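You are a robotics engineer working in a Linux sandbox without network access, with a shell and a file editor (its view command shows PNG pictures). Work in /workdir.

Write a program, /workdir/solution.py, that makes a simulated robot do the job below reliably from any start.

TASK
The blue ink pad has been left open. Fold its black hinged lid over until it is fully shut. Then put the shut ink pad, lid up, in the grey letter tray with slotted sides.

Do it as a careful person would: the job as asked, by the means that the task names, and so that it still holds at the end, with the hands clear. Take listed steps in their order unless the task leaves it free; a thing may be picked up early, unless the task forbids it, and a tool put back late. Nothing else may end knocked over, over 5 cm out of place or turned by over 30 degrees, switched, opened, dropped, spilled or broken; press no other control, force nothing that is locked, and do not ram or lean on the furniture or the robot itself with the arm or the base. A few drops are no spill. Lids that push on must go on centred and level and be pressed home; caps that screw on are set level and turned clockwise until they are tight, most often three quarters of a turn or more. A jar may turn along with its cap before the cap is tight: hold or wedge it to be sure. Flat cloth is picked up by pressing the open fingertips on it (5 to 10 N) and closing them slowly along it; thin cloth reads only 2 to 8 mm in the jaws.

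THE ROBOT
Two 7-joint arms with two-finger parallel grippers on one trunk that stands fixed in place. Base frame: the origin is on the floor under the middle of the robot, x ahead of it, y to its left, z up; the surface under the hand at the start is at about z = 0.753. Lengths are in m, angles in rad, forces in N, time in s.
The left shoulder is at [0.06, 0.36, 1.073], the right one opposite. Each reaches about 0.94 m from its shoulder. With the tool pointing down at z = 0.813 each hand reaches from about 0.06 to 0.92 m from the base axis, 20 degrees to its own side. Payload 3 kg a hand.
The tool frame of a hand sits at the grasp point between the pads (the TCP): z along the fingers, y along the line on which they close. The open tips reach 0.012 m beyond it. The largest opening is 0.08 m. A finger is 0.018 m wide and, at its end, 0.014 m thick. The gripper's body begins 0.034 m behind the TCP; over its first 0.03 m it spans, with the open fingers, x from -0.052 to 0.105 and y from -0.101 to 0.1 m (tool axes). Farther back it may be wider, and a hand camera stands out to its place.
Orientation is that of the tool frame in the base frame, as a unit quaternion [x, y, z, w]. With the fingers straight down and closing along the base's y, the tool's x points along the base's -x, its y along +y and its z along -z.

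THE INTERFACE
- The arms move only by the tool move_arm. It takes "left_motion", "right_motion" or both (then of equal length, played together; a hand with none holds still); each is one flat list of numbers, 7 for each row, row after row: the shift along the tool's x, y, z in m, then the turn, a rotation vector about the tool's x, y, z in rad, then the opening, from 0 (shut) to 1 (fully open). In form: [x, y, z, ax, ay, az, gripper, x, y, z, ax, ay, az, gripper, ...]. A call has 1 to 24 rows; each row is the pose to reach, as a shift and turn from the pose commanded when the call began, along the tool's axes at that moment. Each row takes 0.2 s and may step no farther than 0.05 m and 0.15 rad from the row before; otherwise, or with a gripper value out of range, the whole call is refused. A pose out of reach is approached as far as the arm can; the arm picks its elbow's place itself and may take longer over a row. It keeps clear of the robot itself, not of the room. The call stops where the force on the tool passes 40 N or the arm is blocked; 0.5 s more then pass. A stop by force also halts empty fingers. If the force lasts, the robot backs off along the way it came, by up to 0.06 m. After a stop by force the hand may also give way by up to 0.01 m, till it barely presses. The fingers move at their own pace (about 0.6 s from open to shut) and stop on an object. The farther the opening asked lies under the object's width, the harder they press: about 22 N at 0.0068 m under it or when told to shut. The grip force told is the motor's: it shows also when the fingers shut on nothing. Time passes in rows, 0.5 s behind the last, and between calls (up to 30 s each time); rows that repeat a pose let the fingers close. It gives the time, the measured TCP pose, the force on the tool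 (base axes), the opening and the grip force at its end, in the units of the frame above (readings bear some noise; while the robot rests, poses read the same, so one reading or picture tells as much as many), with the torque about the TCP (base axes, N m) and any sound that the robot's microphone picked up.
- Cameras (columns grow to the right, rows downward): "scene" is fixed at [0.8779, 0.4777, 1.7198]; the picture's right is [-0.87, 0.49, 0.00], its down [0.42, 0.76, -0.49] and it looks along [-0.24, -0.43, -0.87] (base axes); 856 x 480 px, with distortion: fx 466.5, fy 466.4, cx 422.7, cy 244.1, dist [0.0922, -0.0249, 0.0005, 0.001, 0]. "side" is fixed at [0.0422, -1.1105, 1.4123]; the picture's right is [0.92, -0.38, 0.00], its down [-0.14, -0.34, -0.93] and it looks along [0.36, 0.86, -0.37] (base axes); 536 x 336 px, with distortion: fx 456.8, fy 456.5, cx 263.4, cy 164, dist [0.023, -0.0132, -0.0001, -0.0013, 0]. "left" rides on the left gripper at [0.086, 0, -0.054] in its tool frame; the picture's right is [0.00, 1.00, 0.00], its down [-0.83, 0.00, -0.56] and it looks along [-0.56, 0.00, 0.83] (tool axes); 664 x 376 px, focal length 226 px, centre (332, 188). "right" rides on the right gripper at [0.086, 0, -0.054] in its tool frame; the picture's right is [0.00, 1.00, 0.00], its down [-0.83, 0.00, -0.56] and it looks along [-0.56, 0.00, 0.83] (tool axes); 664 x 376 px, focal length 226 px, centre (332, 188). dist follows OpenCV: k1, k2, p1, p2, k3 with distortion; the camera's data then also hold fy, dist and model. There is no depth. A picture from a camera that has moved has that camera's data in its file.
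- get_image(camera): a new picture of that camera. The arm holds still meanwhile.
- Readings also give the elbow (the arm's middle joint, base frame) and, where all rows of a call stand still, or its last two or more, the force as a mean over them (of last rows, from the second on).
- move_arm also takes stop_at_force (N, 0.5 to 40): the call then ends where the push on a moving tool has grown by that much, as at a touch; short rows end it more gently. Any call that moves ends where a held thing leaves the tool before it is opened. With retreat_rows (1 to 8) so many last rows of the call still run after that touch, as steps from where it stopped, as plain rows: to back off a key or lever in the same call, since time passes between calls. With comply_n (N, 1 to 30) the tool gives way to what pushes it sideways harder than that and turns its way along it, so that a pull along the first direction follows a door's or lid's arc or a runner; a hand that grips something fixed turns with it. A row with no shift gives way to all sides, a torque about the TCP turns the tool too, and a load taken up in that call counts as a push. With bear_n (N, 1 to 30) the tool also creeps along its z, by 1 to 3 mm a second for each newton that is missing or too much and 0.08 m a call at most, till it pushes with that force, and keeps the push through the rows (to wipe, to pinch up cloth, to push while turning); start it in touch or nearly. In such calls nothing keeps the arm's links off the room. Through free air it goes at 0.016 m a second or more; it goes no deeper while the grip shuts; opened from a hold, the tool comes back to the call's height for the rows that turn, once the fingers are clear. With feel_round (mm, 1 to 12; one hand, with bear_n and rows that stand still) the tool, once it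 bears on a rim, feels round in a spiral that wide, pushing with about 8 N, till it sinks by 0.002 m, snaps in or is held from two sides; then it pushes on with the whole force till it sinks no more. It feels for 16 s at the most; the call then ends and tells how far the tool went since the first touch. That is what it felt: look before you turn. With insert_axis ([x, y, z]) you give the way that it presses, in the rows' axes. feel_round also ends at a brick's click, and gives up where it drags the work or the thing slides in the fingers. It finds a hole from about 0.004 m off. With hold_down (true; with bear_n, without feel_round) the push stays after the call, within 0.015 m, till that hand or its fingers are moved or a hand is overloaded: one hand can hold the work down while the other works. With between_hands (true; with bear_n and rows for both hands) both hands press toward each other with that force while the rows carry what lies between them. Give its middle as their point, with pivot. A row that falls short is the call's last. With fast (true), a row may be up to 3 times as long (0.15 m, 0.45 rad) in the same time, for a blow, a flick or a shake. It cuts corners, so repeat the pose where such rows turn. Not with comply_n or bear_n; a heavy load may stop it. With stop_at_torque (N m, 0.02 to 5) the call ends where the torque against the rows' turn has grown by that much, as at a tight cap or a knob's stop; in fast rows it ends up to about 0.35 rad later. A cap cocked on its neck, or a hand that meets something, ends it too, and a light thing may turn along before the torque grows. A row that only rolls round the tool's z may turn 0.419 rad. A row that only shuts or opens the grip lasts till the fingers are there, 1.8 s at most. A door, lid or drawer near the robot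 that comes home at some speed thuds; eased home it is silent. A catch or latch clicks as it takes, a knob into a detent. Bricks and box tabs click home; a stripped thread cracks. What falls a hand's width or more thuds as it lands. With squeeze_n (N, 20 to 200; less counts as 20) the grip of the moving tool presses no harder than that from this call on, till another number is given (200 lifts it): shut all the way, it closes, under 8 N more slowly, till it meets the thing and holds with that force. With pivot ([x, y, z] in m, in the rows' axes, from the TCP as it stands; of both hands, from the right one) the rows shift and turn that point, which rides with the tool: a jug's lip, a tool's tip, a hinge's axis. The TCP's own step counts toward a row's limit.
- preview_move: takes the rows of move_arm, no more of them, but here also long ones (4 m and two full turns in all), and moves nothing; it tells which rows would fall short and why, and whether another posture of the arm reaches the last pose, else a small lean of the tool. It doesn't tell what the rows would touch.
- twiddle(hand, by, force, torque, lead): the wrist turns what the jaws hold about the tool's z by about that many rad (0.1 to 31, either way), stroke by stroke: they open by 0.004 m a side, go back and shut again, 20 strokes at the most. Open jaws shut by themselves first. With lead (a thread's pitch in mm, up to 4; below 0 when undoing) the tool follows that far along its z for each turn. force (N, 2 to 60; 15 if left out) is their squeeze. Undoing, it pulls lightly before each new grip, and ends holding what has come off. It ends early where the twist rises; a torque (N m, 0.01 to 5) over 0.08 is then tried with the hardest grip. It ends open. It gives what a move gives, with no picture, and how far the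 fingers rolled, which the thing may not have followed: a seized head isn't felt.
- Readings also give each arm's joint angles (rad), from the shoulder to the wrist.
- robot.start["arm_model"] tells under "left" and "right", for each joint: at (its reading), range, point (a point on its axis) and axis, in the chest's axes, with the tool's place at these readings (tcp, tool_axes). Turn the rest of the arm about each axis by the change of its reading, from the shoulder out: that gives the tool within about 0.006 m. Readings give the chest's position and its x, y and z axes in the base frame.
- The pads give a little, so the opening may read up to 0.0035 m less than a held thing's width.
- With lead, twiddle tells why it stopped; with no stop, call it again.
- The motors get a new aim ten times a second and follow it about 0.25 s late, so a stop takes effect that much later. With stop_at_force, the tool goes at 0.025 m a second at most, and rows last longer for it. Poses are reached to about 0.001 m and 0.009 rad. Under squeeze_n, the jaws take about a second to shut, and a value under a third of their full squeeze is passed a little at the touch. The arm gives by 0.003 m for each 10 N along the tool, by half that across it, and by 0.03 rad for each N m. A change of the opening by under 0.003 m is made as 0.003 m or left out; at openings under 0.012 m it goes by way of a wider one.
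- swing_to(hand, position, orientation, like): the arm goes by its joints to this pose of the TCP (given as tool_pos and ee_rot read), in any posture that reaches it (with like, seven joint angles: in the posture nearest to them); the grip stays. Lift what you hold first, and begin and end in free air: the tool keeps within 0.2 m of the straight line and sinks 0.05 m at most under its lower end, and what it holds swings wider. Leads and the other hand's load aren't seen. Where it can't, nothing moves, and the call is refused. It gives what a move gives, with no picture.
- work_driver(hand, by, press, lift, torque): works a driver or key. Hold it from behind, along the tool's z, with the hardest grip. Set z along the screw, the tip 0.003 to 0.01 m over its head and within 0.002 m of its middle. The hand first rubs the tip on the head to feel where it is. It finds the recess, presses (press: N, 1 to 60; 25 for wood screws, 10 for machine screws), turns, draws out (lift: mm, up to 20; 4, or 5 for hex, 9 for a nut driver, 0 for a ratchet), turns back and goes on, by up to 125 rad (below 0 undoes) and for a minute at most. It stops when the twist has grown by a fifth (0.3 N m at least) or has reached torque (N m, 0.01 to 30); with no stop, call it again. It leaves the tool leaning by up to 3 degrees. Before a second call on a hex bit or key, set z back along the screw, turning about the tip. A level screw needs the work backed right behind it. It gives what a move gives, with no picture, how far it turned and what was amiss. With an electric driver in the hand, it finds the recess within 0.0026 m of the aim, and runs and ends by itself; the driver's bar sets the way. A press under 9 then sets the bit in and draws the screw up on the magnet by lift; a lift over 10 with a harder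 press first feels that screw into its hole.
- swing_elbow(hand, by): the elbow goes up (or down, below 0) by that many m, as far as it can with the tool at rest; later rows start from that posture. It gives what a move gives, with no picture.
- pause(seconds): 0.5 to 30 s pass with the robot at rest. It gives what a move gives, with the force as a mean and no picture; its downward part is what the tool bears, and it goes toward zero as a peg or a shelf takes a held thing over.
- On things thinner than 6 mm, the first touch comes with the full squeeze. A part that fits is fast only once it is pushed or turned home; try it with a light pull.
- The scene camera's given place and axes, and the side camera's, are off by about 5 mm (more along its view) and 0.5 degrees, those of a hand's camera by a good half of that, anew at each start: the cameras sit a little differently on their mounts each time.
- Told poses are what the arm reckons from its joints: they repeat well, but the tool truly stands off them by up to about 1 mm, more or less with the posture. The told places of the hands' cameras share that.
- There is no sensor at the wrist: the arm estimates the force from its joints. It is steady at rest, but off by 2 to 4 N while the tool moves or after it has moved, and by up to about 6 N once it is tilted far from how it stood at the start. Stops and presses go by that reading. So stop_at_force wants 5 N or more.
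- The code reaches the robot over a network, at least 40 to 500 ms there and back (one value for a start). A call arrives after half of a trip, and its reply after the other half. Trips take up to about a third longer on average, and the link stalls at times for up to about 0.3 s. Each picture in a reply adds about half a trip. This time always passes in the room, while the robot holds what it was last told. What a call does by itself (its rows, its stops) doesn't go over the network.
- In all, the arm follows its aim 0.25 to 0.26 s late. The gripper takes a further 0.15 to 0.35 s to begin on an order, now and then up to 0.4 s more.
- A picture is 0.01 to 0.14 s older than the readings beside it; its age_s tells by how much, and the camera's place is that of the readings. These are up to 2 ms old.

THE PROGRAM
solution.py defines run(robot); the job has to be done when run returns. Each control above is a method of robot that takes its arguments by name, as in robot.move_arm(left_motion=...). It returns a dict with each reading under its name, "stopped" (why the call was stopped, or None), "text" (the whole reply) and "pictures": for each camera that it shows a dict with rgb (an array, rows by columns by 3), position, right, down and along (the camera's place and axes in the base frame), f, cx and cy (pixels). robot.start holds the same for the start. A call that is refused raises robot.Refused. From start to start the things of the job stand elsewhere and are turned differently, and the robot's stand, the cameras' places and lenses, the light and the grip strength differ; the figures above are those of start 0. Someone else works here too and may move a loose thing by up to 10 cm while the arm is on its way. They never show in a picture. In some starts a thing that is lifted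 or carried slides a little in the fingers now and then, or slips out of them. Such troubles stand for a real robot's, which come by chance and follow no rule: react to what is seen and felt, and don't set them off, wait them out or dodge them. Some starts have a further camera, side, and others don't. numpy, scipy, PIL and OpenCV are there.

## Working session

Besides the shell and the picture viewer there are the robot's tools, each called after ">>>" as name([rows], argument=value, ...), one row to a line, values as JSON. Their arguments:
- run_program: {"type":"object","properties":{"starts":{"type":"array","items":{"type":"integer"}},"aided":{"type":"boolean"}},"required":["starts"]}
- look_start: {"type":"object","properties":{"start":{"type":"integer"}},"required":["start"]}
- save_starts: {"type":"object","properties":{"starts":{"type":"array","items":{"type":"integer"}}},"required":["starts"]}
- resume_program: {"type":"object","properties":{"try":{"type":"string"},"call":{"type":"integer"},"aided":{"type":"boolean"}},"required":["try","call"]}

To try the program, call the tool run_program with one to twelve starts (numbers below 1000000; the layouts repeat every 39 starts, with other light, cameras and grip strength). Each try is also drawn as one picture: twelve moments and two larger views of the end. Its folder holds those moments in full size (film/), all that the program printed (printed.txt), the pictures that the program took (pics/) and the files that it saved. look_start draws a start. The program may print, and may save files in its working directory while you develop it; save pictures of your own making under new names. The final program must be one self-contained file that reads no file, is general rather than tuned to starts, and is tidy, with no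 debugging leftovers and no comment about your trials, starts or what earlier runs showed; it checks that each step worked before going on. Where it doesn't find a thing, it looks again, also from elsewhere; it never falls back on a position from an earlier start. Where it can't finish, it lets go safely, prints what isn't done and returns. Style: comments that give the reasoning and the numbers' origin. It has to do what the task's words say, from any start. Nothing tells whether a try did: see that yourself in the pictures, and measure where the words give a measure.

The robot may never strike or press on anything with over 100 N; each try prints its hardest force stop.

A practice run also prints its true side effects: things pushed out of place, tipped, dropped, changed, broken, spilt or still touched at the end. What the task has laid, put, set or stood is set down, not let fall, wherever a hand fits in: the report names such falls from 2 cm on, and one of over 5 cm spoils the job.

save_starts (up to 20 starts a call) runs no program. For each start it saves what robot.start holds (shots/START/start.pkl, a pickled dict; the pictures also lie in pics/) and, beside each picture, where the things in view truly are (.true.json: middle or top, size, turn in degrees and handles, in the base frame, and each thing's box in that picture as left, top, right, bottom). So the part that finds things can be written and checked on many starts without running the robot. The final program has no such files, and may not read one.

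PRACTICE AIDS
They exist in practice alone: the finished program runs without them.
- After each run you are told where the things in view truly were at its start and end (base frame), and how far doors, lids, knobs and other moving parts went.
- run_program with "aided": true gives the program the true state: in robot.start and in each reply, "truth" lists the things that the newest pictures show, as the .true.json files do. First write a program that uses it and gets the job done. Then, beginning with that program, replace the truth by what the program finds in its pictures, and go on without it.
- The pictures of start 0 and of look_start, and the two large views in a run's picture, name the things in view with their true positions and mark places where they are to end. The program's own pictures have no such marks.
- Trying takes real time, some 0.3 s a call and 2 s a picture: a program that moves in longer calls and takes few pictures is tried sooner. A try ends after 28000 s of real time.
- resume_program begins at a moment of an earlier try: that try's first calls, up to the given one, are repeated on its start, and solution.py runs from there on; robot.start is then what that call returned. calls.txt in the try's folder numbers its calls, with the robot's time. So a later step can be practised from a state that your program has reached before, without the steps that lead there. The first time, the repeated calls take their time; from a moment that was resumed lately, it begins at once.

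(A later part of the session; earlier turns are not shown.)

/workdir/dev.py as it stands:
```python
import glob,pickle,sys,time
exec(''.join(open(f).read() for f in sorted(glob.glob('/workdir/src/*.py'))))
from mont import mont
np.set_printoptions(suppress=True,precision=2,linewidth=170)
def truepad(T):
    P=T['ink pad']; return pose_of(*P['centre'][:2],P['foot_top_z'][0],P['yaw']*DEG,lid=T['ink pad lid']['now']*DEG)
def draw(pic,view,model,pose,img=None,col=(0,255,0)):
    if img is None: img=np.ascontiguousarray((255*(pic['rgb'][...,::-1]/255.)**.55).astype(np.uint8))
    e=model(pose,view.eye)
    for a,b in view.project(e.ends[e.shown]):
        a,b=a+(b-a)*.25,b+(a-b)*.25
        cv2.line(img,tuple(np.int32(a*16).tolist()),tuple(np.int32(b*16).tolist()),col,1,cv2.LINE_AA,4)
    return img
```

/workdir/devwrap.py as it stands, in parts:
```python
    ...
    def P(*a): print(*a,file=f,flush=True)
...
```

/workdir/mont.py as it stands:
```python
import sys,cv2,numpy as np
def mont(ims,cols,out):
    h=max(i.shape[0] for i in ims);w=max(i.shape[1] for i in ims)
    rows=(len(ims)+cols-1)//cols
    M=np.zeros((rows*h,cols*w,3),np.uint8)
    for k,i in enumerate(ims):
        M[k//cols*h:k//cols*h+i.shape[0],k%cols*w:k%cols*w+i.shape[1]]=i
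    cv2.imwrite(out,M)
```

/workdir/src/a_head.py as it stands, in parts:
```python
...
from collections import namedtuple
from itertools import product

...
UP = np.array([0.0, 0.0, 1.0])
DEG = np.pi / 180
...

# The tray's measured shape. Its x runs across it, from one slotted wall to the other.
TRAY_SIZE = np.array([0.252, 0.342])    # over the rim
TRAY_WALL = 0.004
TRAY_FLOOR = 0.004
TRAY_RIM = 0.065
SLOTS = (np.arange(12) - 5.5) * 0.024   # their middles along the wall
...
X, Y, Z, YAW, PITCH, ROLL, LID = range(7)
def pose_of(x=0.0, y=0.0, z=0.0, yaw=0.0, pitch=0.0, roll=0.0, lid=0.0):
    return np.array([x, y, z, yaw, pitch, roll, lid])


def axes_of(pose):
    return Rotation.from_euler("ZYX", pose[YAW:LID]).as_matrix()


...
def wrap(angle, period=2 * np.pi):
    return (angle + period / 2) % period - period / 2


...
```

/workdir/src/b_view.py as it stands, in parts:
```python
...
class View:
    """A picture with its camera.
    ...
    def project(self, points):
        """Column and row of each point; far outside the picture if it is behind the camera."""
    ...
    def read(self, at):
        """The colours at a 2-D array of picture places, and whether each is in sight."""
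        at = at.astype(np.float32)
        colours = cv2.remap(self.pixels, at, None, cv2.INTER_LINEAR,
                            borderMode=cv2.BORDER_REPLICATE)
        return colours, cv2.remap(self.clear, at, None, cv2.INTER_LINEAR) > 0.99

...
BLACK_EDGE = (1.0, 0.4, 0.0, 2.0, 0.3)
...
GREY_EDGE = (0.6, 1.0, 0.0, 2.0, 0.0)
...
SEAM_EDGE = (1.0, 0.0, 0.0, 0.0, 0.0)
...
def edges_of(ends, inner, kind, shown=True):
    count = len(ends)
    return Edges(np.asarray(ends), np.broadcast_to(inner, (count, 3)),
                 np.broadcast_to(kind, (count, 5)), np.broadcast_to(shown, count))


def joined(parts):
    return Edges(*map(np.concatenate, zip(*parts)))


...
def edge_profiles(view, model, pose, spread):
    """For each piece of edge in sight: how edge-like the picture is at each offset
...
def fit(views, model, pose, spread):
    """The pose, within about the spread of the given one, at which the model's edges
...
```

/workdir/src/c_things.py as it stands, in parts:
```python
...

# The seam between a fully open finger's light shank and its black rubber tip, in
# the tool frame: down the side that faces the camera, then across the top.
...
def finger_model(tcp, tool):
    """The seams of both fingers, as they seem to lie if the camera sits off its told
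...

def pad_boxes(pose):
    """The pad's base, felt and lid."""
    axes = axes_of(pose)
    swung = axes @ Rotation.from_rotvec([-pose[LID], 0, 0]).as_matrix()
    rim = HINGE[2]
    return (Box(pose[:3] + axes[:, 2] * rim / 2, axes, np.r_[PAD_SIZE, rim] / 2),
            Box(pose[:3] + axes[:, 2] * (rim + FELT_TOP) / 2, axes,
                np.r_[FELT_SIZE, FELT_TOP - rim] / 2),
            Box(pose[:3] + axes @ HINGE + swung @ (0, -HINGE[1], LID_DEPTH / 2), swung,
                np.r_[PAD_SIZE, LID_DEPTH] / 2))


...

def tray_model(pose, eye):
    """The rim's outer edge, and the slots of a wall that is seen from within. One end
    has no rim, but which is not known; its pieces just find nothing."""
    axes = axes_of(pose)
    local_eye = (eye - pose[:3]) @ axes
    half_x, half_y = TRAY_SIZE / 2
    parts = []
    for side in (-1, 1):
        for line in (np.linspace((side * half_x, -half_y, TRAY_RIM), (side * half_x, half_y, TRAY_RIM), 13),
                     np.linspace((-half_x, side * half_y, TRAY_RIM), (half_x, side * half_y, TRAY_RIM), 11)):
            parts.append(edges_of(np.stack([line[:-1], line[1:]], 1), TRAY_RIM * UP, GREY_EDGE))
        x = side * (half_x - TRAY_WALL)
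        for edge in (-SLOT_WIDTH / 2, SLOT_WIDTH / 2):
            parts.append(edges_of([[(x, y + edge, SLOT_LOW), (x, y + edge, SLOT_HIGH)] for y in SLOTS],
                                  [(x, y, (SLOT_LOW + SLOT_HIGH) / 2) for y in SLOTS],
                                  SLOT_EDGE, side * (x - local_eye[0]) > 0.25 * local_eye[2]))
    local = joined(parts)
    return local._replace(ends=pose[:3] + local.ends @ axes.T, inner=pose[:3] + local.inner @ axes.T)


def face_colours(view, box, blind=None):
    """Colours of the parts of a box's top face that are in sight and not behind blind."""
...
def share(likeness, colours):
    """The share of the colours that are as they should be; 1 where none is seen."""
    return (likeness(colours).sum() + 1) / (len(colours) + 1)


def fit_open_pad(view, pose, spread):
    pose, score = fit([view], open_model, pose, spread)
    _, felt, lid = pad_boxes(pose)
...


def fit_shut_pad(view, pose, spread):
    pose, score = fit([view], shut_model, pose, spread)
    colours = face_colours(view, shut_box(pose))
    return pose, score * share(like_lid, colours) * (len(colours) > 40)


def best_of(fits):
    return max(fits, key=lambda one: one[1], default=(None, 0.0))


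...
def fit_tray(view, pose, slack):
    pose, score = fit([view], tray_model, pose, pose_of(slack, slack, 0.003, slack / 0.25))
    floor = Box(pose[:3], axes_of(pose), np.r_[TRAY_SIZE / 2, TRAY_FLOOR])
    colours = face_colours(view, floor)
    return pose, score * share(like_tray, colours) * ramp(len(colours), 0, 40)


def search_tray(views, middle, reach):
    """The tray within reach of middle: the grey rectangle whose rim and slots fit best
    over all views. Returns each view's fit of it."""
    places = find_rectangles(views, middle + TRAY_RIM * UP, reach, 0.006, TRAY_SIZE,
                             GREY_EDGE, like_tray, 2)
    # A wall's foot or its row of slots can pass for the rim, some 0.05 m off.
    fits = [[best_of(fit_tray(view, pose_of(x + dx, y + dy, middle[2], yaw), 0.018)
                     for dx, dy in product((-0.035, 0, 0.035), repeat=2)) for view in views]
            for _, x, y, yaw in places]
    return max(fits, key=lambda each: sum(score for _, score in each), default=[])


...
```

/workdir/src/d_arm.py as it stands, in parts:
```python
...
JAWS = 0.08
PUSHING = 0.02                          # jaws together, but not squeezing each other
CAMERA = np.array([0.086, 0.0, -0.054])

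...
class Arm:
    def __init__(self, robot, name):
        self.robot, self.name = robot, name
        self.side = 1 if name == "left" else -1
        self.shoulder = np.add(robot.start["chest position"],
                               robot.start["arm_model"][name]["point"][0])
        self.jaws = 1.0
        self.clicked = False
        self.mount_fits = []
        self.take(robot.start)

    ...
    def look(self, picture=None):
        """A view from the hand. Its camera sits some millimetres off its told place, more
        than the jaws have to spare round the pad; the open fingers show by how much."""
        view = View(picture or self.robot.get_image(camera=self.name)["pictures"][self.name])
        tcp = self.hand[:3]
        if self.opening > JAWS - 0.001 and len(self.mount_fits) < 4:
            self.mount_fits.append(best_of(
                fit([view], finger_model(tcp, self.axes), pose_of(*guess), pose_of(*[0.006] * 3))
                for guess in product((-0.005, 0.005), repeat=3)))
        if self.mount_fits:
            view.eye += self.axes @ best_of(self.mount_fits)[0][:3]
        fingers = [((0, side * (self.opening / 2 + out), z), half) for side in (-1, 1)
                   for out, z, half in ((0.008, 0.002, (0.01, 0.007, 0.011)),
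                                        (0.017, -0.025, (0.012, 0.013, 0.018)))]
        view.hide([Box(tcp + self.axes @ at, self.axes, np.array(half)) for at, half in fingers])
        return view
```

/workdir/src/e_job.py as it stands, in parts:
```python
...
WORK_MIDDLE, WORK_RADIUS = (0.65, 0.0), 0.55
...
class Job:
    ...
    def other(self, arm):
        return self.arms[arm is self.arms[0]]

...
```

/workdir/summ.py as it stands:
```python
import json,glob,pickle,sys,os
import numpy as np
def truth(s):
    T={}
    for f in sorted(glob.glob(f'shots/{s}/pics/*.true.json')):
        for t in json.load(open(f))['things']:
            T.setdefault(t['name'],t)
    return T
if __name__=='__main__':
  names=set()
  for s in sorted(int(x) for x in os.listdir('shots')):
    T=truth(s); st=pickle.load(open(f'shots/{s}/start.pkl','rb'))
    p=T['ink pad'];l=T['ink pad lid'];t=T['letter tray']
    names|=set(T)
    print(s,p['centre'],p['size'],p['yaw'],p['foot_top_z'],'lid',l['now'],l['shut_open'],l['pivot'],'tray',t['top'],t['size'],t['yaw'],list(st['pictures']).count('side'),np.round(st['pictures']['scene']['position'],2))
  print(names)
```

View /workdir/v/a.png

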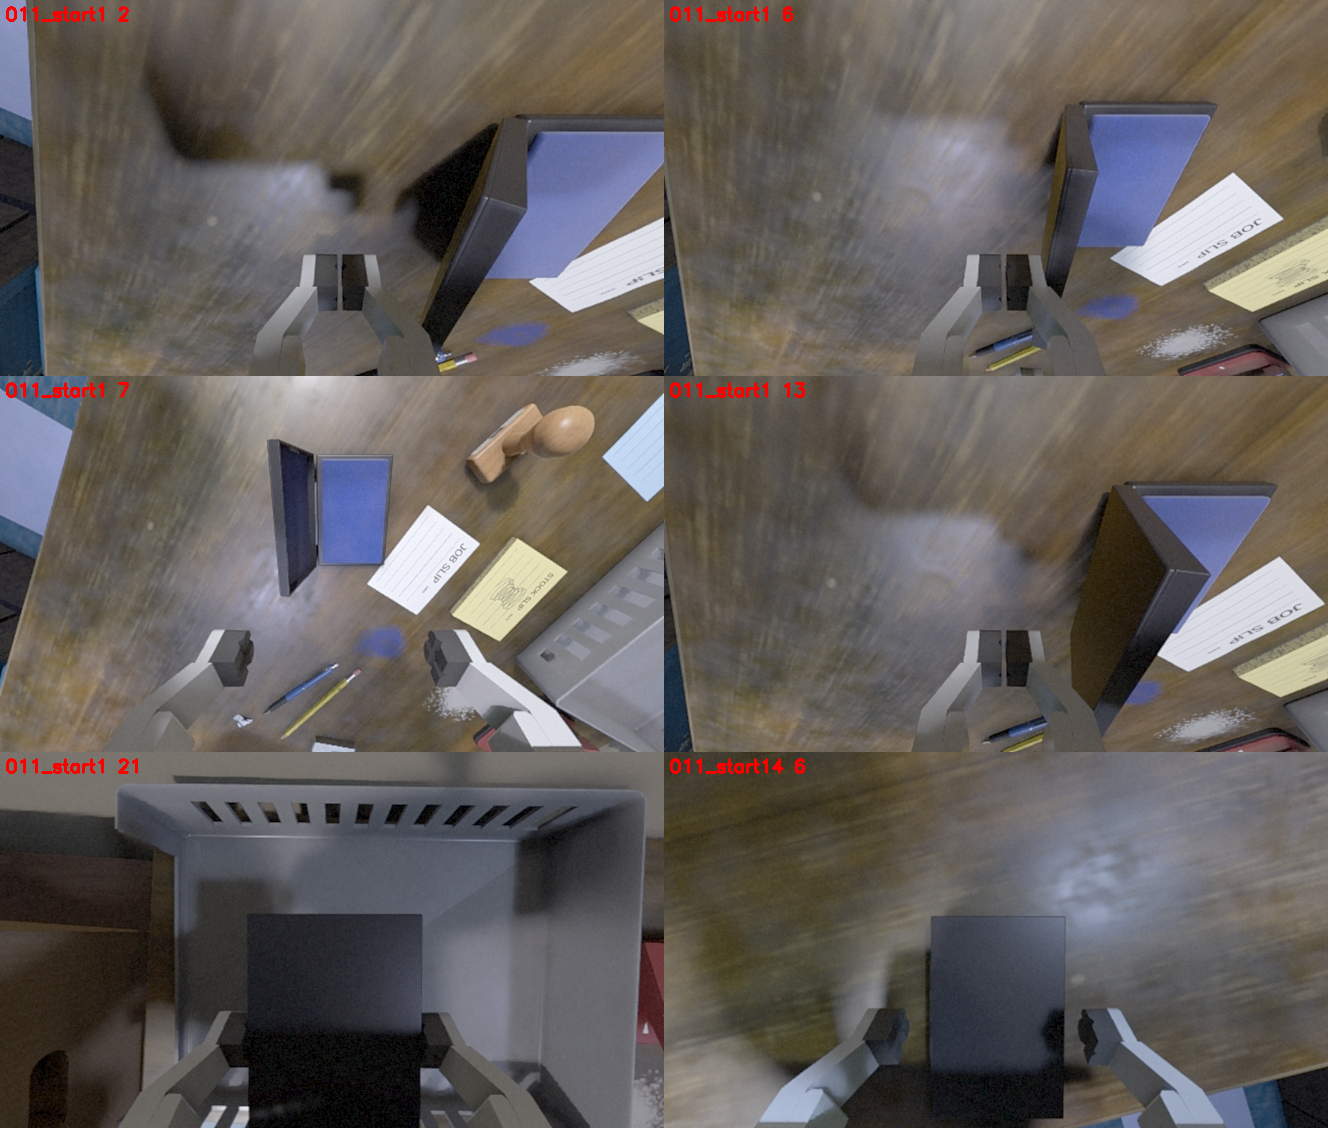

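```bash
cd /workdir && cat > t3.py <<'EOF'
from dev import *
def cal(pic,tcp,ax):
    view=View(pic)
    r=[fit([view], finger_model(tcp, ax), pose_of(*g), pose_of(*[0.006] * 3)) for g in product((-0.005, 0.005), repeat=3)]
    r.sort(key=lambda o:-o[1]); return view,r
ims=[]
for run in sys.argv[1:]:
    st,L=pickle.load(open(f'runs/{run}/log.pkl','rb'))
    for c in ('left','right'):
        E=[(st['pictures'][c],np.array(st[c+'_tool_pos']),Rotation.from_quat(st[c+'_ee_rot']).as_matrix())]+[(e['pic'],*e['tool'][:2]) for e in L if e['cam']==c and e['tool'][2]>0.079][:3]
        for k,(pic,tcp,ax) in enumerate(E):
            view,r=cal(pic,tcp,ax)
            print(run,c,k,'told',(view.eye-tcp)@ax*1000,'f',pic['f'],[(np.round(p[:3]*1000,1).tolist(),round(s,2)) for p,s in r[::3]])
            if k in(0,1):
                img=draw(pic,view,finger_model(tcp,ax),r[0][0]); ims.append(cv2.resize(img[230:340,180:490],None,fx=2.2,fy=2.2,interpolation=cv2.INTER_CUBIC))
mont(ims,2,'v/a.png')
EOF
python3 t3.py 011_start14 011_start1
```

```text
011_start14 left 0 told [ 85.6   0.5 -54.8] f 226.0 [([1.5, 0.4, 0.5], np.float64(0.7)), ([1.5, 0.3, 0.6], np.float64(0.7)), ([8.8, -4.1, -3.8], np.float64(0.6))]
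011_start14 left 1 told [ 85.54   0.66 -54.8 ] f 226.0 [([9.3, 5.6, -4.3], np.float64(0.71)), ([1.3, 0.6, 0.5], np.float64(0.66)), ([1.3, 0.7, 0.5], np.float64(0.66))]
011_start14 left 2 told [ 84.24   1.14 -55.22] f 226.0 [([2.7, 0.4, 1.1], np.float64(0.7)), ([2.8, 0.4, 1.0], np.float64(0.7)), ([2.7, 0.4, 1.1], np.float64(0.69))]
011_start14 left 3 told [ 85.03   0.31 -54.83] f 226.0 [([9.8, 6.1, -4.2], np.float64(0.71)), ([1.9, 1.1, 0.5], np.float64(0.63)), ([1.7, 1.1, 0.6], np.float64(0.62))]
011_start14 right 0 told [ 86.19   0.   -54.67] f 226.0 [([0.9, 1.1, -3.3], np.float64(0.72)), ([1.1, 1.1, -3.3], np.float64(0.72)), ([-8.1, -4.9, -6.6], np.float64(0.41))]
011_start14 right 1 told [ 86.71  -0.42 -54.19] f 226.0 [([1.0, 1.2, -3.3], np.float64(0.77)), ([1.1, 1.2, -3.3], np.float64(0.76)), ([1.0, 1.2, -3.3], np.float64(0.76))]
011_start14 right 2 told [ 85.67  -0.49 -54.52] f 226.0 [([2.2, 1.8, -3.3], np.float64(0.76)), ([2.3, 1.8, -3.4], np.float64(0.75)), ([-3.2, -10.6, 8.0], np.float64(0.43))]
011_start14 right 3 told [ 86.63  -0.05 -53.93] f 226.0 [([0.8, 1.4, -3.8], np.float64(0.75)), ([0.8, 1.4, -3.7], np.float64(0.75)), ([0.8, 1.4, 2.9], np.float64(0.47))]
011_start1 left 0 told [ 85.4    0.69 -54.8 ] f 226.0 [([3.7, -1.9, 1.2], np.float64(0.72)), ([3.6, -1.8, 1.1], np.float64(0.72)), ([3.6, -1.9, 1.1], np.float64(0.72))]
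011_start1 left 1 told [ 85.43   0.43 -55.06] f 226.0 [([3.5, -1.5, 1.1], np.float64(0.71)), ([3.3, -1.5, 1.2], np.float64(0.71)), ([3.5, -1.5, 1.2], np.float64(0.7))]
011_start1 left 2 told [ 85.66   0.83 -55.19] f 226.0 [([3.7, -2.0, 1.3], np.float64(0.73)), ([3.7, -2.0, 1.2], np.float64(0.72)), ([3.7, -2.0, 1.2], np.float64(0.72))]
011_start1 left 3 told [ 85.14   1.28 -54.29] f 226.0 [([4.5, -2.2, 0.4], np.float64(0.73)), ([4.3, -2.2, 0.4], np.float64(0.73)), ([4.5, -2.2, 0.4], np.float64(0.73))]
011_start1 right 0 told [ 86.1  -0.4 -54.8] f 226.0 [([-0.7, -2.9, 0.6], np.float64(0.73)), ([-0.6, -2.9, 0.5], np.float64(0.73)), ([-0.5, -2.9, 0.5], np.float64(0.72))]
011_start1 right 1 told [ 85.68   0.64 -54.41] f 226.0 [([0.0, -4.0, 0.4], np.float64(0.75)), ([-0.0, -4.0, 0.4], np.float64(0.75)), ([8.0, 0.6, -4.4], np.float64(0.73))]
011_start1 right 2 told [ 85.72   0.5  -53.79] f 226.0 [([-0.2, -3.8, -0.2], np.float64(0.75)), ([-0.2, -3.9, -0.3], np.float64(0.74)), ([7.9, 0.7, -4.9], np.float64(0.66))]
011_start1 right 3 told [ 86.06   0.05 -54.43] f 226.0 [([-0.4, -3.1, 0.2], np.float64(0.75)), ([-0.6, -3.2, 0.3], np.float64(0.74)), ([7.4, 1.4, -4.3], np.float64(0.68))]
```

View /workdir/v/a.png

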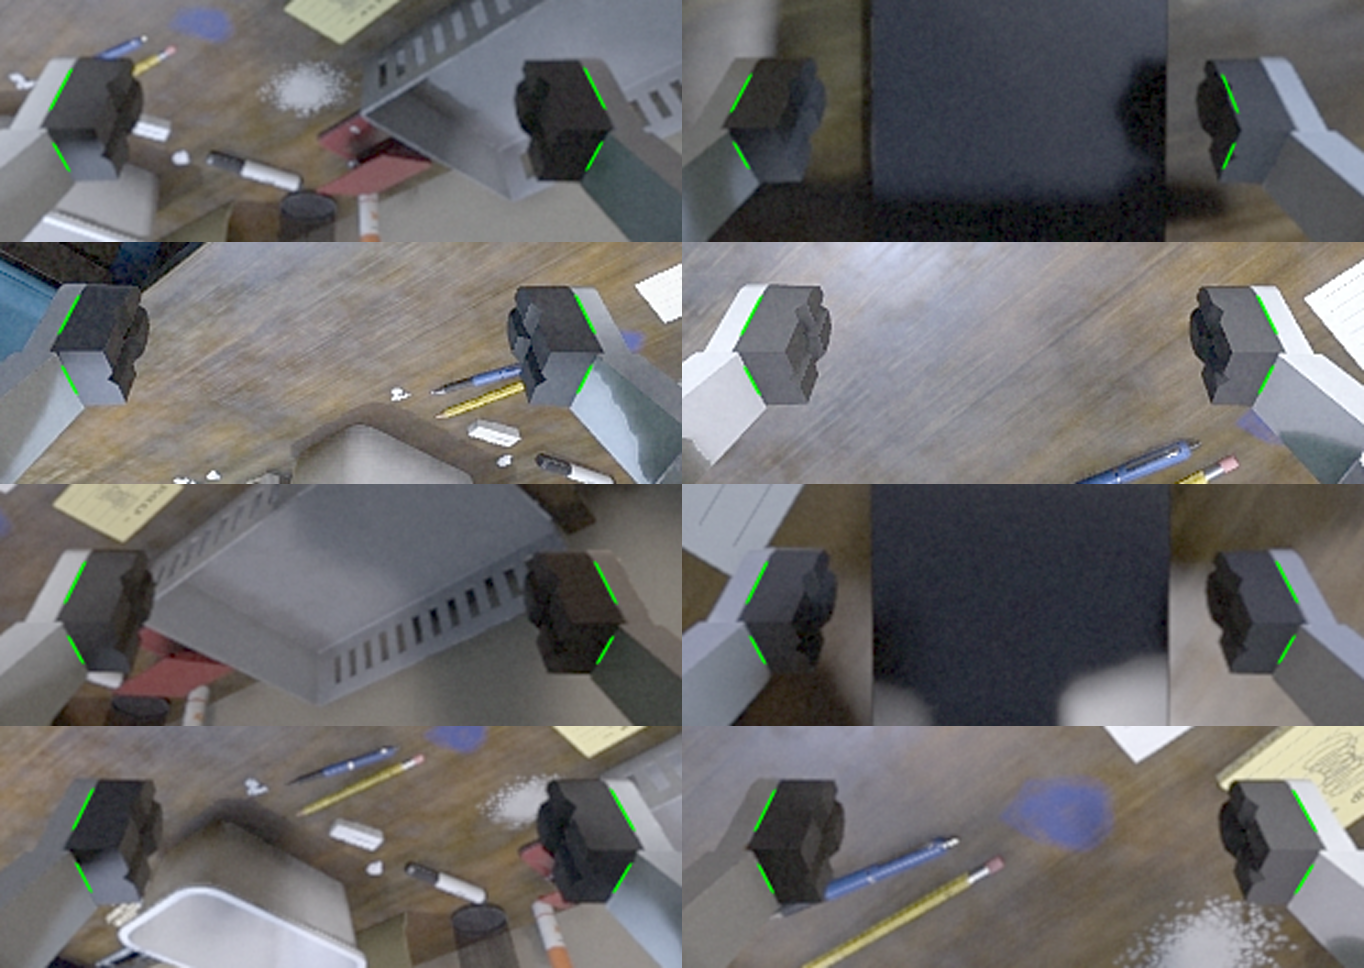

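```bash
cd /workdir && cat > t4.py <<'EOF'
from dev import *
st,L=pickle.load(open('runs/011_start14/log.pkl','rb'))
e=[e for e in L if e['cam']=='right'][0]; v=View(e['pic']); tcp,ax,_=e['tool']
eye=(v.eye-tcp)@ax+np.array([1.0,1.2,-3.3])/1000; A=v.axes@ax; print(A,np.round(A,4).tolist())
def bp(px,py,k,val):
    u=((px-682+.5)/2.2-.5+180,(py-242+.5)/2.2-.5+230); d=np.r_[(np.array(u)-v.centre)/v.focal,1]@A
    return (eye+d*(val-eye[k])/d[k])*1000
for p in [(748,286),(765,286),(808,286),(712,350),(735,352),(783,352),(1268,286),(1250,286),(1207,286),(1304,350),(1281,352),(1233,352),(684,381),(1340,381)]: print(p,bp(*p,0,0.009))
for p in [(765,404),(810,404),(1207,404),(1253,404)]: print(p,bp(*p,2,-0.006))
M=[]
for s in range(28):
    S=pickle.load(open(f'shots/{s}/start.pkl','rb'))
    for c in('left','right'):
        p=S['pictures'][c]; ax=Rotation.from_quat(S[c+'_ee_rot']).as_matrix(); M.append([*(np.array(p['position'])-S[c+'_tool_pos'])@ax*1000,*np.array(p['along'])@ax*1000,p['f'],p['cx'],p['cy']])
M=np.array(M); print(M.mean(0),M.std(0))
EOF
python3 t4.py
```

```text
[[ 0.    1.   -0.  ]
 [-0.82 -0.   -0.57]
 [-0.57  0.    0.82]] [[0.0024, 1.0, -0.0035], [-0.8235, -0.0, -0.5672], [-0.5672, 0.0043, 0.8235]]
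(748, 286) [  9.   -52.12   8.74]
(765, 286) [  9.   -48.74   8.74]
(808, 286) [  9.   -40.19   8.72]
(712, 350) [  9.   -52.21  -5.41]
(735, 352) [  9.   -48.    -5.81]
(783, 352) [  9.   -39.61  -5.83]
(1268, 286) [ 9.   51.55  8.58]
(1250, 286) [ 9.   47.95  8.59]
(1207, 286) [ 9.   39.36  8.6 ]
(1304, 350) [ 9.   51.91 -5.62]
(1281, 352) [ 9.   47.68 -6.  ]
(1233, 352) [ 9.   39.25 -5.98]
(684, 381) [  9.   -54.   -11.13]
(1340, 381) [  9.    55.16 -11.36]
(765, 404) [ -7.73 -47.42  -6.  ]
(810, 404) [ -7.76 -38.72  -6.  ]
(1207, 404) [-8.09 38.45 -6.  ]
(1253, 404) [-8.12 47.44 -6.  ]
[  85.7     0.32  -54.69 -562.23   -0.    826.97  226.    332.    188.  ] [0.32 0.34 0.18 0.89 1.02 0.6  0.   0.   0.  ]
```

```bash
cd /workdir && python3 - <<'EOF'
p='src/c_things.py'; s=open(p).read()
a=s.index("# The seam between"); b=s.index("def pad_boxes")
s=s[:a]+'''# Edges of a fully open fingertip, in mm in the tool's frame: the seam between its black
# rubber block and its light shank (two faces), the block's two ends, and the shank's back.
FINGER_EDGES = ((SEAM_EDGE, (9, 48.3, 8.7), (9, 47.9, -6)),
                (SEAM_EDGE, (9, 47.7, -6), (-8, 47.5, -6)),
                (BLACK_EDGE, (9, 40, 8.7), (9, 48, 8.7)),
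                (BLACK_EDGE, (-8, 39, -6), (-8, 47.5, -6)),
                (GREY_EDGE, (9, 52, 8.7), (9, 52, -5.5)))


def finger_model(pose, _eye):
    """Both fingertips, where they seem to be if the camera sits off its told place by pose[:3]."""
    return joined(edges_of([np.multiply(ends, scale) - pose[:3]],
                           np.multiply((9, 43, -5), scale) - pose[:3], kind)
                  for scale in np.array([(1, 1, 1), (1, -1, 1)]) / 1000 for kind, *ends in FINGER_EDGES)


'''+s[b:]
open(p,'w').write(s)
p='src/d_arm.py'; s=open(p).read()
a=s.index("        tcp = self.hand[:3]\n        if self.opening"); b=s.index("        fingers = [")
s=s[:a]+'''        tcp = view.eye - self.axes @ CAMERA
        if self.opening > JAWS - 0.001 and len(self.finger_views) < 4:
            # Several pictures are fitted at once, as light and background can mislead in one.
            riding = copy(view)
            riding.eye, riding.axes, riding.clear = CAMERA, view.axes @ self.axes, view.clear.copy()
            self.finger_views.append(riding)
            self.mount_error = best_of(
                fit(self.finger_views, finger_model, pose_of(*guess), pose_of(0.005, 0.005, 0.005))
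                for guess in product((-0.004, 0.004), repeat=3))[0][:3]
        view.eye = view.eye + self.axes @ self.mount_error
'''+s[b:]
s=s.replace("self.mount_fits = []","self.finger_views, self.mount_error = [], np.zeros(3)")
s=s.replace("CAMERA = np.array([0.086, 0.0, -0.054])","CAMERA = np.array([0.086, 0.0, -0.0545])")
open(p,'w').write(s)
p='src/a_head.py'; s=open(p).read()
s=s.replace("from itertools","from copy import copy\nfrom itertools")
open(p,'w').write(s)
EOF
cat > t3.py <<'EOF'
from dev import *
def cal(pic,ax):
    view=View(pic); view.eye=CAMERA; view.axes=view.axes@ax
    r=[fit([view], finger_model, pose_of(*g), pose_of(*[0.005] * 3)) for g in product((-0.004, 0.004), repeat=3)]
    r.sort(key=lambda o:-o[1]); p,s=r[0]
    o=[t for q,t in r if np.linalg.norm(q[:3]-p[:3])>0.003]
    return p[:3]*1000,s,max(o,default=0),8-len(o)
R=[]
for s in range(28):
    S=pickle.load(open(f'shots/{s}/start.pkl','rb'))
    for c in('left','right'):
        p,a,b,n=cal(S['pictures'][c],Rotation.from_quat(S[c+'_ee_rot']).as_matrix()); R.append([s,*p,a,b,n])
R=np.array(R); print(R.mean(0),R.std(0),R.min(0),R.max(0)); print(R[np.argsort(R[:,4]-R[:,5])[:5]])
for run in ['011_start14','011_start1','011_start5','009_start4']:
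    st,L=pickle.load(open(f'runs/{run}/log.pkl','rb'))
    for c in ('left','right'):
        E=[cal(e['pic'],e['tool'][1]) for e in [e for e in L if e['cam']==c and e['tool'][2]>0.079][:10]]
        if E: Q=np.array([[*p,a,b,n] for p,a,b,n in E]); print(run,c,len(Q),Q.mean(0),'ptp',np.ptp(Q[:,:3],axis=0),'minmargin',(Q[:,3]-Q[:,4]).min().round(2))
EOF
time python3 t3.py
```

```text
[13.5  -2.26  0.18  0.92  0.65  0.24  6.89] [8.08 2.31 1.66 3.33 0.03 0.23 1.46] [ 0.   -7.93 -3.38 -4.2   0.57  0.    2.  ] [27.    2.11  4.18 10.87  0.72  0.58  8.  ]
[[27.   -2.41 -1.96  4.46  0.64  0.58  6.  ]
 [ 4.   -5.1   1.77  0.71  0.57  0.48  5.  ]
 [16.   -2.19 -3.38 -2.89  0.65  0.54  7.  ]
 [18.   -5.12  2.49  2.33  0.67  0.55  6.  ]
 [ 7.   -5.74  3.94  4.73  0.66  0.54  4.  ]]
011_start14 left 10 [-0.25  1.38  0.63  0.59  0.    8.  ] ptp [0.49 0.42 0.24] minmargin 0.57
011_start14 right 3 [ 0.7   1.09 -2.69  0.7   0.    8.  ] ptp [0.33 0.41 0.25] minmargin 0.7
011_start1 left 4 [ 2.21 -1.01  0.91  0.63  0.    8.  ] ptp [1.58 0.09 0.08] minmargin 0.54
011_start1 right 7 [-1.61 -3.22  0.78  0.66  0.41  6.  ] ptp [0.47 0.4  0.15] minmargin 0.14
011_start5 left 5 [-0.15  2.47 -4.07  0.59  0.22  7.2 ] ptp [0.72 0.37 0.4 ] minmargin 0.11
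009_start4 left 10 [-4.57  1.89  1.32  0.58  0.41  6.4 ] ptp [0.6  0.38 0.77] minmargin 0.15
real	0m6.143s
user	0m6.087s
sys	0m0.234s
```

```bash
cd /workdir && cat > t5.py <<'EOF'
from dev import *
class FakeRobot:
    def __init__(s,st): s.start=st
def arm_for(st,c): 
    a=Arm(FakeRobot(st),c); a.look(st['pictures'][c]); return a
def look(a,e):
    a.hand=np.r_[e['tool'][0],0,0]; a.axes=e['tool'][1]; a.opening=e['tool'][2]; return a.look(e['pic'])
def entries(run):
    st,L=pickle.load(open(f'{run}/log.pkl','rb')); A={c:arm_for(st,c) for c in('left','right')}
    for i,e in enumerate(L):
        if e['cam'] in A: yield i,e,look(A[e['cam']],e)
if __name__=='__main__':
  for run in sum([sorted(glob.glob('runs/'+g)) for g in sys.argv[1:]],[]):
    R={}
    for i,e,v in entries(run):
        if i>24 or 'ink pad' not in e['truth']: break
        t=truepad(e['truth'])
        if abs(t[LID])<0.01: p,s=fit_shut_pad(v,t,pose_of(.005,.005,.004,3*DEG)); k='shut'
        elif t[LID]>1: p,s=fit([v],open_model,t,pose_of(.005,.005,.006,3*DEG,lid=5*DEG)); k='open'
        else: continue
        if s>0.3: R.setdefault((e['cam'],k,'near' if np.linalg.norm(v.eye-t[:3])<0.2 else 'far'),[]).append([*(p-t)[:3]@e['tool'][1]*1000,(p-t)[2]*1000,(p-t)[LID]/DEG,s])
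    for k,r in R.items(): print(run,k,len(r),np.mean(r,0))
EOF
python3 t5.py '011*' 009_start4
```

```text
runs/011_start1 ('right', 'open', 'far') 10 [-3.97 -0.23  2.73 -3.14  0.32  0.63]
runs/011_start1 ('right', 'open', 'near') 5 [-4.55  0.33  1.82 -1.83 -0.29  0.67]
runs/011_start1 ('right', 'shut', 'far') 1 [-1.86 -0.67  0.33 -0.8   0.    0.6 ]
runs/011_start1 ('left', 'shut', 'near') 4 [-2.45  1.11  0.4  -1.67  0.    0.64]
runs/011_start1 ('left', 'shut', 'far') 2 [-3.02  1.76  0.71 -2.23  0.    0.57]
runs/011_start14 ('right', 'open', 'far') 1 [-3.29 -0.08  0.85 -1.68  1.14  0.64]
runs/011_start14 ('right', 'open', 'near') 3 [-2.29 -0.87  0.74 -0.74  0.87  0.71]
runs/011_start14 ('right', 'shut', 'far') 1 [-1.15 -1.3  -1.61  1.27  0.    0.56]
runs/011_start14 ('left', 'shut', 'near') 10 [-1.9   0.08 -0.24 -0.83  0.    0.63]
runs/011_start14 ('left', 'shut', 'far') 9 [-1.44  0.42 -1.3   0.31  0.    0.56]
runs/011_start5 ('left', 'open', 'far') 2 [-3.26  1.74  3.1  -3.4   1.83  0.68]
runs/011_start5 ('left', 'open', 'near') 2 [-4.59  2.37  3.04 -3.06  0.32  0.72]
runs/011_start5 ('left', 'shut', 'far') 2 [-2.26  1.11  0.03 -0.97  0.    0.63]
runs/011_start5 ('left', 'shut', 'near') 3 [-2.26  0.33 -0.06 -1.19  0.    0.67]
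runs/009_start4 ('left', 'open', 'far') 17 [-3.64  0.26  3.4  -4.37  1.69  0.71]
```

```bash
cd /workdir && python3 - <<'EOF'
p='src/c_things.py'; s=open(p).read()
a=s.index("FINGER_EDGES = "); b=s.index("\n\n\ndef finger_model")
s=s[:a]+'''FINGER_EDGES = ((SEAM_EDGE, (9, 49.7, 10), (9, 49.3, -5.1)),
                (SEAM_EDGE, (9, 49.1, -5.1), (-8.5, 48.9, -5.1)),
                (BLACK_EDGE, (9, 41, 10), (9, 49.4, 10)),
                (BLACK_EDGE, (-8.5, 40, -5.1), (-8.5, 48.9, -5.1)),
                (GREY_EDGE, (9, 53.5, 10), (9, 53.5, -4.6)))'''+s[b:]
s=s.replace('''    return pose, (score * share(like_felt, face_colours(view, felt, lid))
                  * share(like_lid, face_colours(view, lid)))''','''    # The lid's colour is no test here: at a glancing angle it mirrors desk and felt.
    return pose, score * share(like_felt, face_colours(view, felt, lid))''')
open(p,'w').write(s)
EOF
cat > t6.py <<'EOF'
from t5 import *
ims=[]
for run,idx in (('runs/011_start1',(21,22)),('runs/011_start5',None)):
    E=list(entries(run))
    for i,e,v in E[-2:]:
        T=e['truth']['letter tray']; t=pose_of(*T['top'][:2],T['top'][2]-0.004,T['yaw']*DEG)
        p,s=fit_tray(v,t,0.006); print(T, (p-t)[:3]@axes_of(t)*1000,s)
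        img=draw(e['pic'],v,tray_model,p)
        for sy in(-1,1):
          for z in (0.004,):
            for q in v.project(p[:3]+np.linspace((-.12,sy*.171,z),(.12,sy*.171,z),15)@axes_of(p).T): cv2.circle(img,tuple(np.int32(q).tolist()),1,(0,0,255) if sy>0 else (255,255,0),-1)
        ims.append(img)
mont(ims,2,'v/a.png')
EOF
python3 t6.py
```

```text
{'name': 'letter tray', 'top': [0.921, 0.23, 0.762], 'size': [0.24, 0.33], 'yaw': -136.0} [-1.81  7.06 -2.8 ] 0.3653482146310334
{'name': 'letter tray', 'top': [0.921, 0.23, 0.762], 'size': [0.24, 0.33], 'yaw': -136.0} [3.07 3.14 0.72] 0.27092782122328884
{'name': 'letter tray', 'top': [0.874, 0.183, 0.751], 'size': [0.24, 0.33], 'yaw': -173.0} [-2.03  4.62 -3.12] 0.4019904831403908
{'name': 'letter tray', 'top': [0.874, 0.183, 0.751], 'size': [0.24, 0.33], 'yaw': -173.0} [ 4.19  8.85 -6.45] 0.4462333812290379
```

View /workdir/v/a.png

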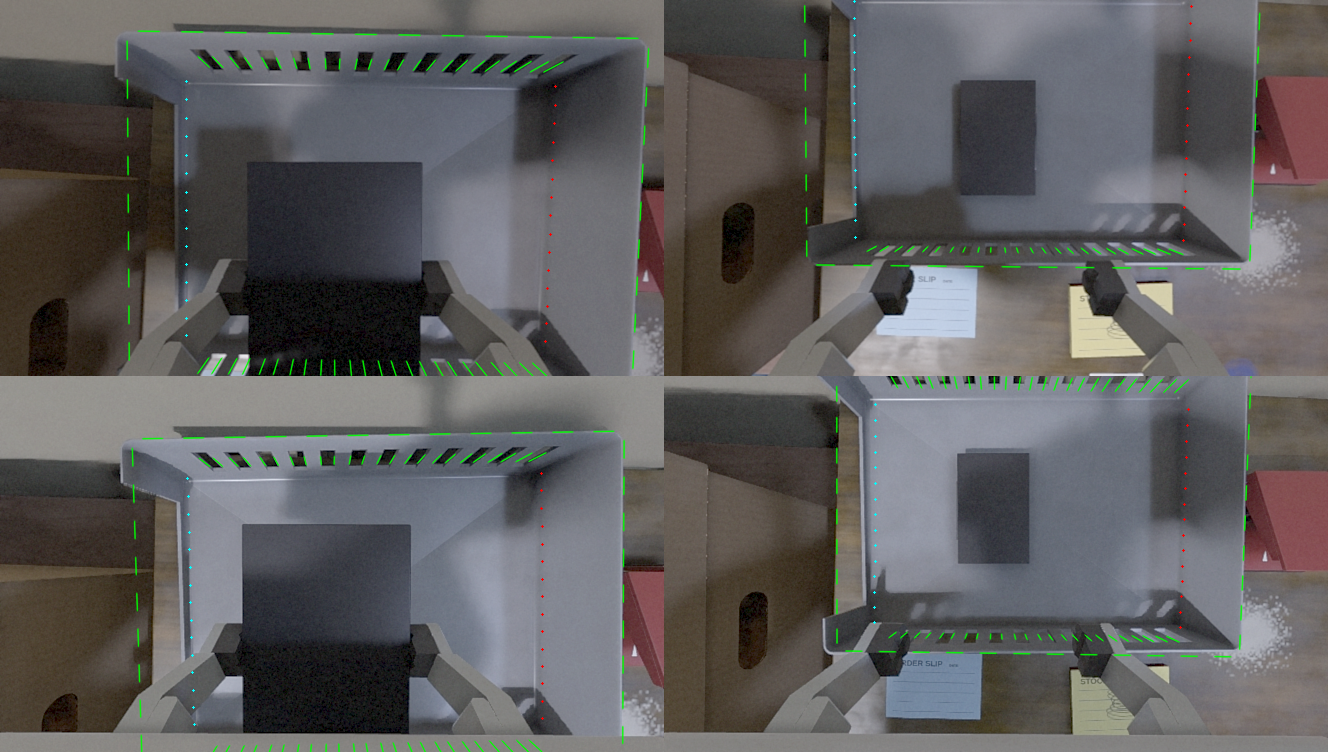

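```bash
cd /workdir && cat > t7.py <<'EOF'
from t5 import *
import summ
D=[]
def tt(T): return pose_of(*T['top'][:2],T['top'][2]-0.004,T['yaw']*DEG)
for run in ('runs/011_start1','runs/011_start5'):
    for i,e,v in list(entries(run))[-2:]: D.append((v,tt(e['truth']['letter tray'])))
for s in range(28):
    S=pickle.load(open(f'shots/{s}/start.pkl','rb')); T=summ.truth(s)
    import json
    TT=[t for f in glob.glob(f'shots/{s}/pics/*.true.json') for t in (lambda j: j if isinstance(j,list) else j['things'])(json.load(open(f))) if t['name']=='letter tray' and 'top' in t][0]
    for c in('left','right'): D.append((Arm(FakeRobot(S),c).look(S['pictures'][c]),tt(TT)))
def line(a,b,kind=GREY_EDGE):
    def m(pose,eye):
        L=np.linspace(a,b,9); ax=axes_of(pose); W=pose[:3]+L@ax.T
        return edges_of(np.stack([W[:-1],W[1:]],1),pose[:3]+a[2]*UP,kind)
    return m
def sc(m):
    r=[]
    for k,(v,t) in enumerate(D):
        p,_=edge_profiles(v,m,t,pose_of(.001))
        if len(p): r+=list(p[:,80])*(5 if k<4 else 1)
    return np.mean(r)
for name,f,us,zs in (('lip',lambda u,z:line((-.08,-u,z),(.08,-u,z)),(.167,.169,.171,.173,.175,.177),(.004,.010,.016,.022,.028)),
   ('back',lambda u,z:line((-.11,u,z),(.11,u,z)),(.169,.171,.173,.175,.177),(.059,.062,.065,.068,.071)),
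   ('sideA',lambda u,z:line((u,-.16,z),(u,.16,z)),(.122,.124,.126,.128,.130,.132),(.059,.062,.065,.068,.071)),
   ('sideB',lambda u,z:line((-u,-.16,z),(-u,.16,z)),(.122,.124,.126,.128,.130,.132),(.059,.062,.065,.068,.071))):
    print(name,us)
    for z in zs: print(z,np.array([sc(f(u,z)) for u in us]))
EOF
time python3 t7.py
```

```text
lip (0.167, 0.169, 0.171, 0.173, 0.175, 0.177)
0.004 [0.3  0.28 0.4  0.48 0.51 0.43]
0.01 [0.32 0.5  0.61 0.54 0.45 0.37]
0.016 [0.52 0.5  0.43 0.38 0.3  0.2 ]
0.022 [0.31 0.32 0.31 0.28 0.21 0.14]
0.028 [0.26 0.28 0.25 0.21 0.16 0.15]
back (0.169, 0.171, 0.173, 0.175, 0.177)
0.059 [0.15 0.2  0.24 0.26 0.3 ]
0.062 [0.19 0.27 0.35 0.49 0.47]
0.065 [0.25 0.4  0.53 0.49 0.34]
0.068 [0.45 0.46 0.38 0.32 0.29]
0.071 [0.36 0.3  0.27 0.22 0.19]
sideA (0.122, 0.124, 0.126, 0.128, 0.13, 0.132)
0.059 [0.41 0.41 0.35 0.21 0.15 0.14]
0.062 [0.36 0.38 0.46 0.42 0.3  0.17]
0.065 [0.25 0.33 0.4  0.47 0.44 0.33]
0.068 [0.12 0.24 0.3  0.35 0.4  0.42]
0.071 [0.07 0.11 0.18 0.22 0.28 0.35]
sideB (0.122, 0.124, 0.126, 0.128, 0.13, 0.132)
0.059 [0.08 0.08 0.1  0.18 0.33 0.28]
0.062 [0.13 0.19 0.28 0.45 0.4  0.42]
0.065 [0.28 0.36 0.52 0.47 0.46 0.42]
0.068 [0.39 0.52 0.46 0.4  0.33 0.28]
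0.071 [0.45 0.38 0.28 0.2  0.16 0.09]
real	0m17.982s
user	0m17.281s
sys	0m0.892s
```

```bash
cd /workdir && python3 - <<'EOF'
p='src/a_head.py'; s=open(p).read()
s=s.replace('''from one slotted wall to the other.
TRAY_SIZE = np.array([0.252, 0.342])    # over the rim
TRAY_WALL = 0.004
TRAY_FLOOR = 0.004
TRAY_RIM = 0.065''','''from one slotted wall to the other,
# and its y from the open end, which has only a low lip, to the back wall.
TRAY_SIZE = np.array([0.255, 0.345])    # over the rim
TRAY_WALL = 0.0055
TRAY_FLOOR, TRAY_LIP, TRAY_RIM = 0.004, 0.011, 0.065''')
open(p,'w').write(s)
p='src/c_things.py'; s=open(p).read()
a=s.index('def tray_model'); b=s.index("        x = side * (half_x - TRAY_WALL)")
s=s[:a]+'''def tray_model(pose, eye):
    """The outer edges of rim and lip, and the slots of a wall that is seen from within."""
    axes = axes_of(pose)
    local_eye = (eye - pose[:3]) @ axes
    half_x, half_y = TRAY_SIZE / 2
    parts = []
    for side, end_y, end_z in ((-1, 0.0015 - half_y, TRAY_LIP), (1, half_y, TRAY_RIM)):
        for line in (np.linspace((side * half_x, -half_y, TRAY_RIM), (side * half_x, half_y, TRAY_RIM), 13),
                     np.linspace((-0.1, end_y, end_z), (0.1, end_y, end_z), 13)):
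            parts.append(edges_of(np.stack([line[:-1], line[1:]], 1), line[0] * UP, GREY_EDGE))
'''+s[b:]
s=s.replace('''pose_of(x + dx, y + dy, middle[2], yaw), 0.018)
                     for dx, dy in product((-0.035, 0, 0.035), repeat=2)) for view in views]''','''pose_of(x + dx, y + dy, middle[2], yaw + flip), 0.018)
                     for dx, dy, flip in product(shifts, shifts, (0, np.pi))) for view in views]''')
s=s.replace('''some 0.05 m off.
''','''some 0.05 m off.
    shifts = (-0.035, 0, 0.035)
''')
open(p,'w').write(s)
EOF
cat > t8.py <<'EOF'
from t5 import *
import json
from multiprocessing import Pool
def tt(T): return pose_of(*T['top'][:2],T['top'][2]-0.004,T['yaw']*DEG)
def err(p,t): return '(%4.0f %4.0f %3.0f %4.0f)'%(*(p-t)[:3]@axes_of(t)*1000,wrap(p[3]-t[3])/DEG)
def one(s):
    S=pickle.load(open(f'shots/{s}/start.pkl','rb'))
    t=tt([t for f in glob.glob(f'shots/{s}/pics/*.true.json') for t in (lambda j: j if isinstance(j,list) else j['things'])(json.load(open(f))) if t['name']=='letter tray' and 'top' in t][0])
    j=Job(FakeRobot(S)); t0=time.process_time()
    F=search_tray(j.first_views,np.r_[WORK_MIDDLE,t[2]-0.002],WORK_RADIUS)
    return f'{s} '+' '.join(err(p,t)+'%.2f'%c for p,c in F)+' %.1fs'%(time.process_time()-t0)
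if __name__=='__main__':
    cv2.setNumThreads(1)
    with Pool(4) as P: print('\n'.join(P.map(one,eval(sys.argv[1]))))
    for run in ('runs/011_start1','runs/011_start5'):
      for i,e,v in list(entries(run))[-2:]:
        t=tt(e['truth']['letter tray']); print([err(p,t)+'%.2f'%c for p,c in search_tray([v],t[:3],0.12)+[fit_tray(v,t+pose_of(*axes_of(t)[:,1]*d),0.005) for d in(-.024,0,.024)]])
EOF
nproc; time python3 t8.py 'range(28)'
```

```text
2
0 (   2    1   0 -180)0.65 (   4    4   3   -1)0.58 (   5   10  -4   -0)0.61 2.9s
1 (   3    1   2    0)0.64 (  -8  -19  -3  179)0.58 (  -6   16   0   -0)0.55 3.5s
2 (  -0    2   1   -2)0.62 (   2    4   0   -1)0.60 (   7    5  -6   -0)0.61 3.4s
3 (  -0    2   2   -1)0.63 (   1   -1   1   -2)0.44 (   4   -0  -4    0)0.65 3.1s
4 (   3    5   2   -0)0.63 (   3    4   4   -1)0.63 (   2   13  -2   -1)0.55 3.7s
5 (  -2    0  -2   -1)0.60 (  -3    0   1   -1)0.60 (  -2    8   4   -0)0.62 3.3s
6 (   2    0   4   -1)0.64 (   3   -3   4   -1)0.61 (  14    5   1    0)0.51 3.2s
7 (   1   -1   1   -2)0.62 (   1    6  -2  179)0.59 (  10   -0  -8   -0)0.62 3.5s
8 (   2   -1   1   -1)0.64 (   3    5   2   -2)0.41 (  -3    6   1   -1)0.57 3.0s
9 (   0    2   1   -2)0.59 (   4   -4  -0    0)0.46 (   5   14  -4   -0)0.48 2.9s
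10 (  20   -9  -3  -92)0.30 ( -39   44  -4   91)0.37 (   4   24  -6  -90)0.20 3.3s
11 (  -1    2   2   -1)0.65 (  -4   -7  -2   -1)0.37 ( -13   13  -6    0)0.62 2.9s
12 (   5    1   1   -1)0.63 (   0    2   2   -1)0.62 (  -7    2  -0    1)0.62 3.5s
13 (   6    2   0   -1)0.64 (  -1  -20  -3  179)0.71 (   2   -4   2   -0)0.52 3.1s
14 (   1    0   2   -1)0.56 (  -1    8   2  179)0.69 (   7   -3   1   -0)0.58 2.9s
15 ( -49   47  -1  -87)0.26 (  52  112  -5  -87)0.25 (  52   43  -4   90)0.23 3.2s
16 (   2   -0   3   -1)0.63 (   3    7   1 -179)0.38 (  13    1  -4   -1)0.65 3.0s
17 (  -2   -1   1   -1)0.65 (  -0  -11  -1   -1)0.58 (  -3    3   2    1)0.61 2.7s
18 (   0    0   2   -1)0.62 (  -1   -0  -1   -1)0.59 (  -6    0  -7   -0)0.59 3.3s
19 (   0   -3  -1   -1)0.62 (  -2   -3  -1   -1)0.48 (  13   -0   1   -0)0.68 3.2s
20 (   2    2   1   -0)0.64 (   3   -4   5    0)0.62 (  -6    8   2   -1)0.46 3.1s
21 (  -0   -0   1   -1)0.64 (  -3    4   3   -1)0.59 (  -8   12  -1   -1)0.43 3.3s
22 (  -0   -3   2   -2)0.62 (  -1    9   2  179)0.58 (   1   11   2   -1)0.57 3.3s
23 (  -1    2  -0    1)0.58 (  -5   -1   3    1)0.63 (  -9  -14  -5    1)0.73 3.1s
24 (   4    2   1   -1)0.61 (   3    5   3   -1)0.60 (   6   -0  -1   -0)0.59 3.0s
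25 (  -0    1   2   -2)0.51 (   3   -4  -1   -0)0.45 (   6   -5  -1   -1)0.49 3.0s
26 (   4   27   4  179)0.60 (   1    4   3   -2)0.60 (   2   -6  -1   -0)0.60 3.0s
27 (   4   -1   1   -0)0.56 (   1    4   0  180)0.68 (  16   22  -8   -1)0.53 2.9s
['(  -0   78  -1 -180)0.43', '(  -2  -21   0   -1)0.25', '(  -2    3  -1   -1)0.32', '(  -1   32  -4    0)0.36']
['(  26    2   0    0)0.34', '(   0  -22  -1   -2)0.33', '(   1    2  -0    0)0.61', '(   0   19  -0    1)0.17']
['(  -1    2  -2   -0)0.36', '(   0  -20  -1    0)0.29', '(  -2    6  -5    0)0.43', '(  -1   29  -3    0)0.31']
['(   0    2  -0    2)0.45', '(  -2  -22   3   -2)0.32', '(  -1    1   0    2)0.46', '(  -1   26   1    2)0.24']
real	0m58.872s
user	1m45.775s
sys	0m1.529s
```

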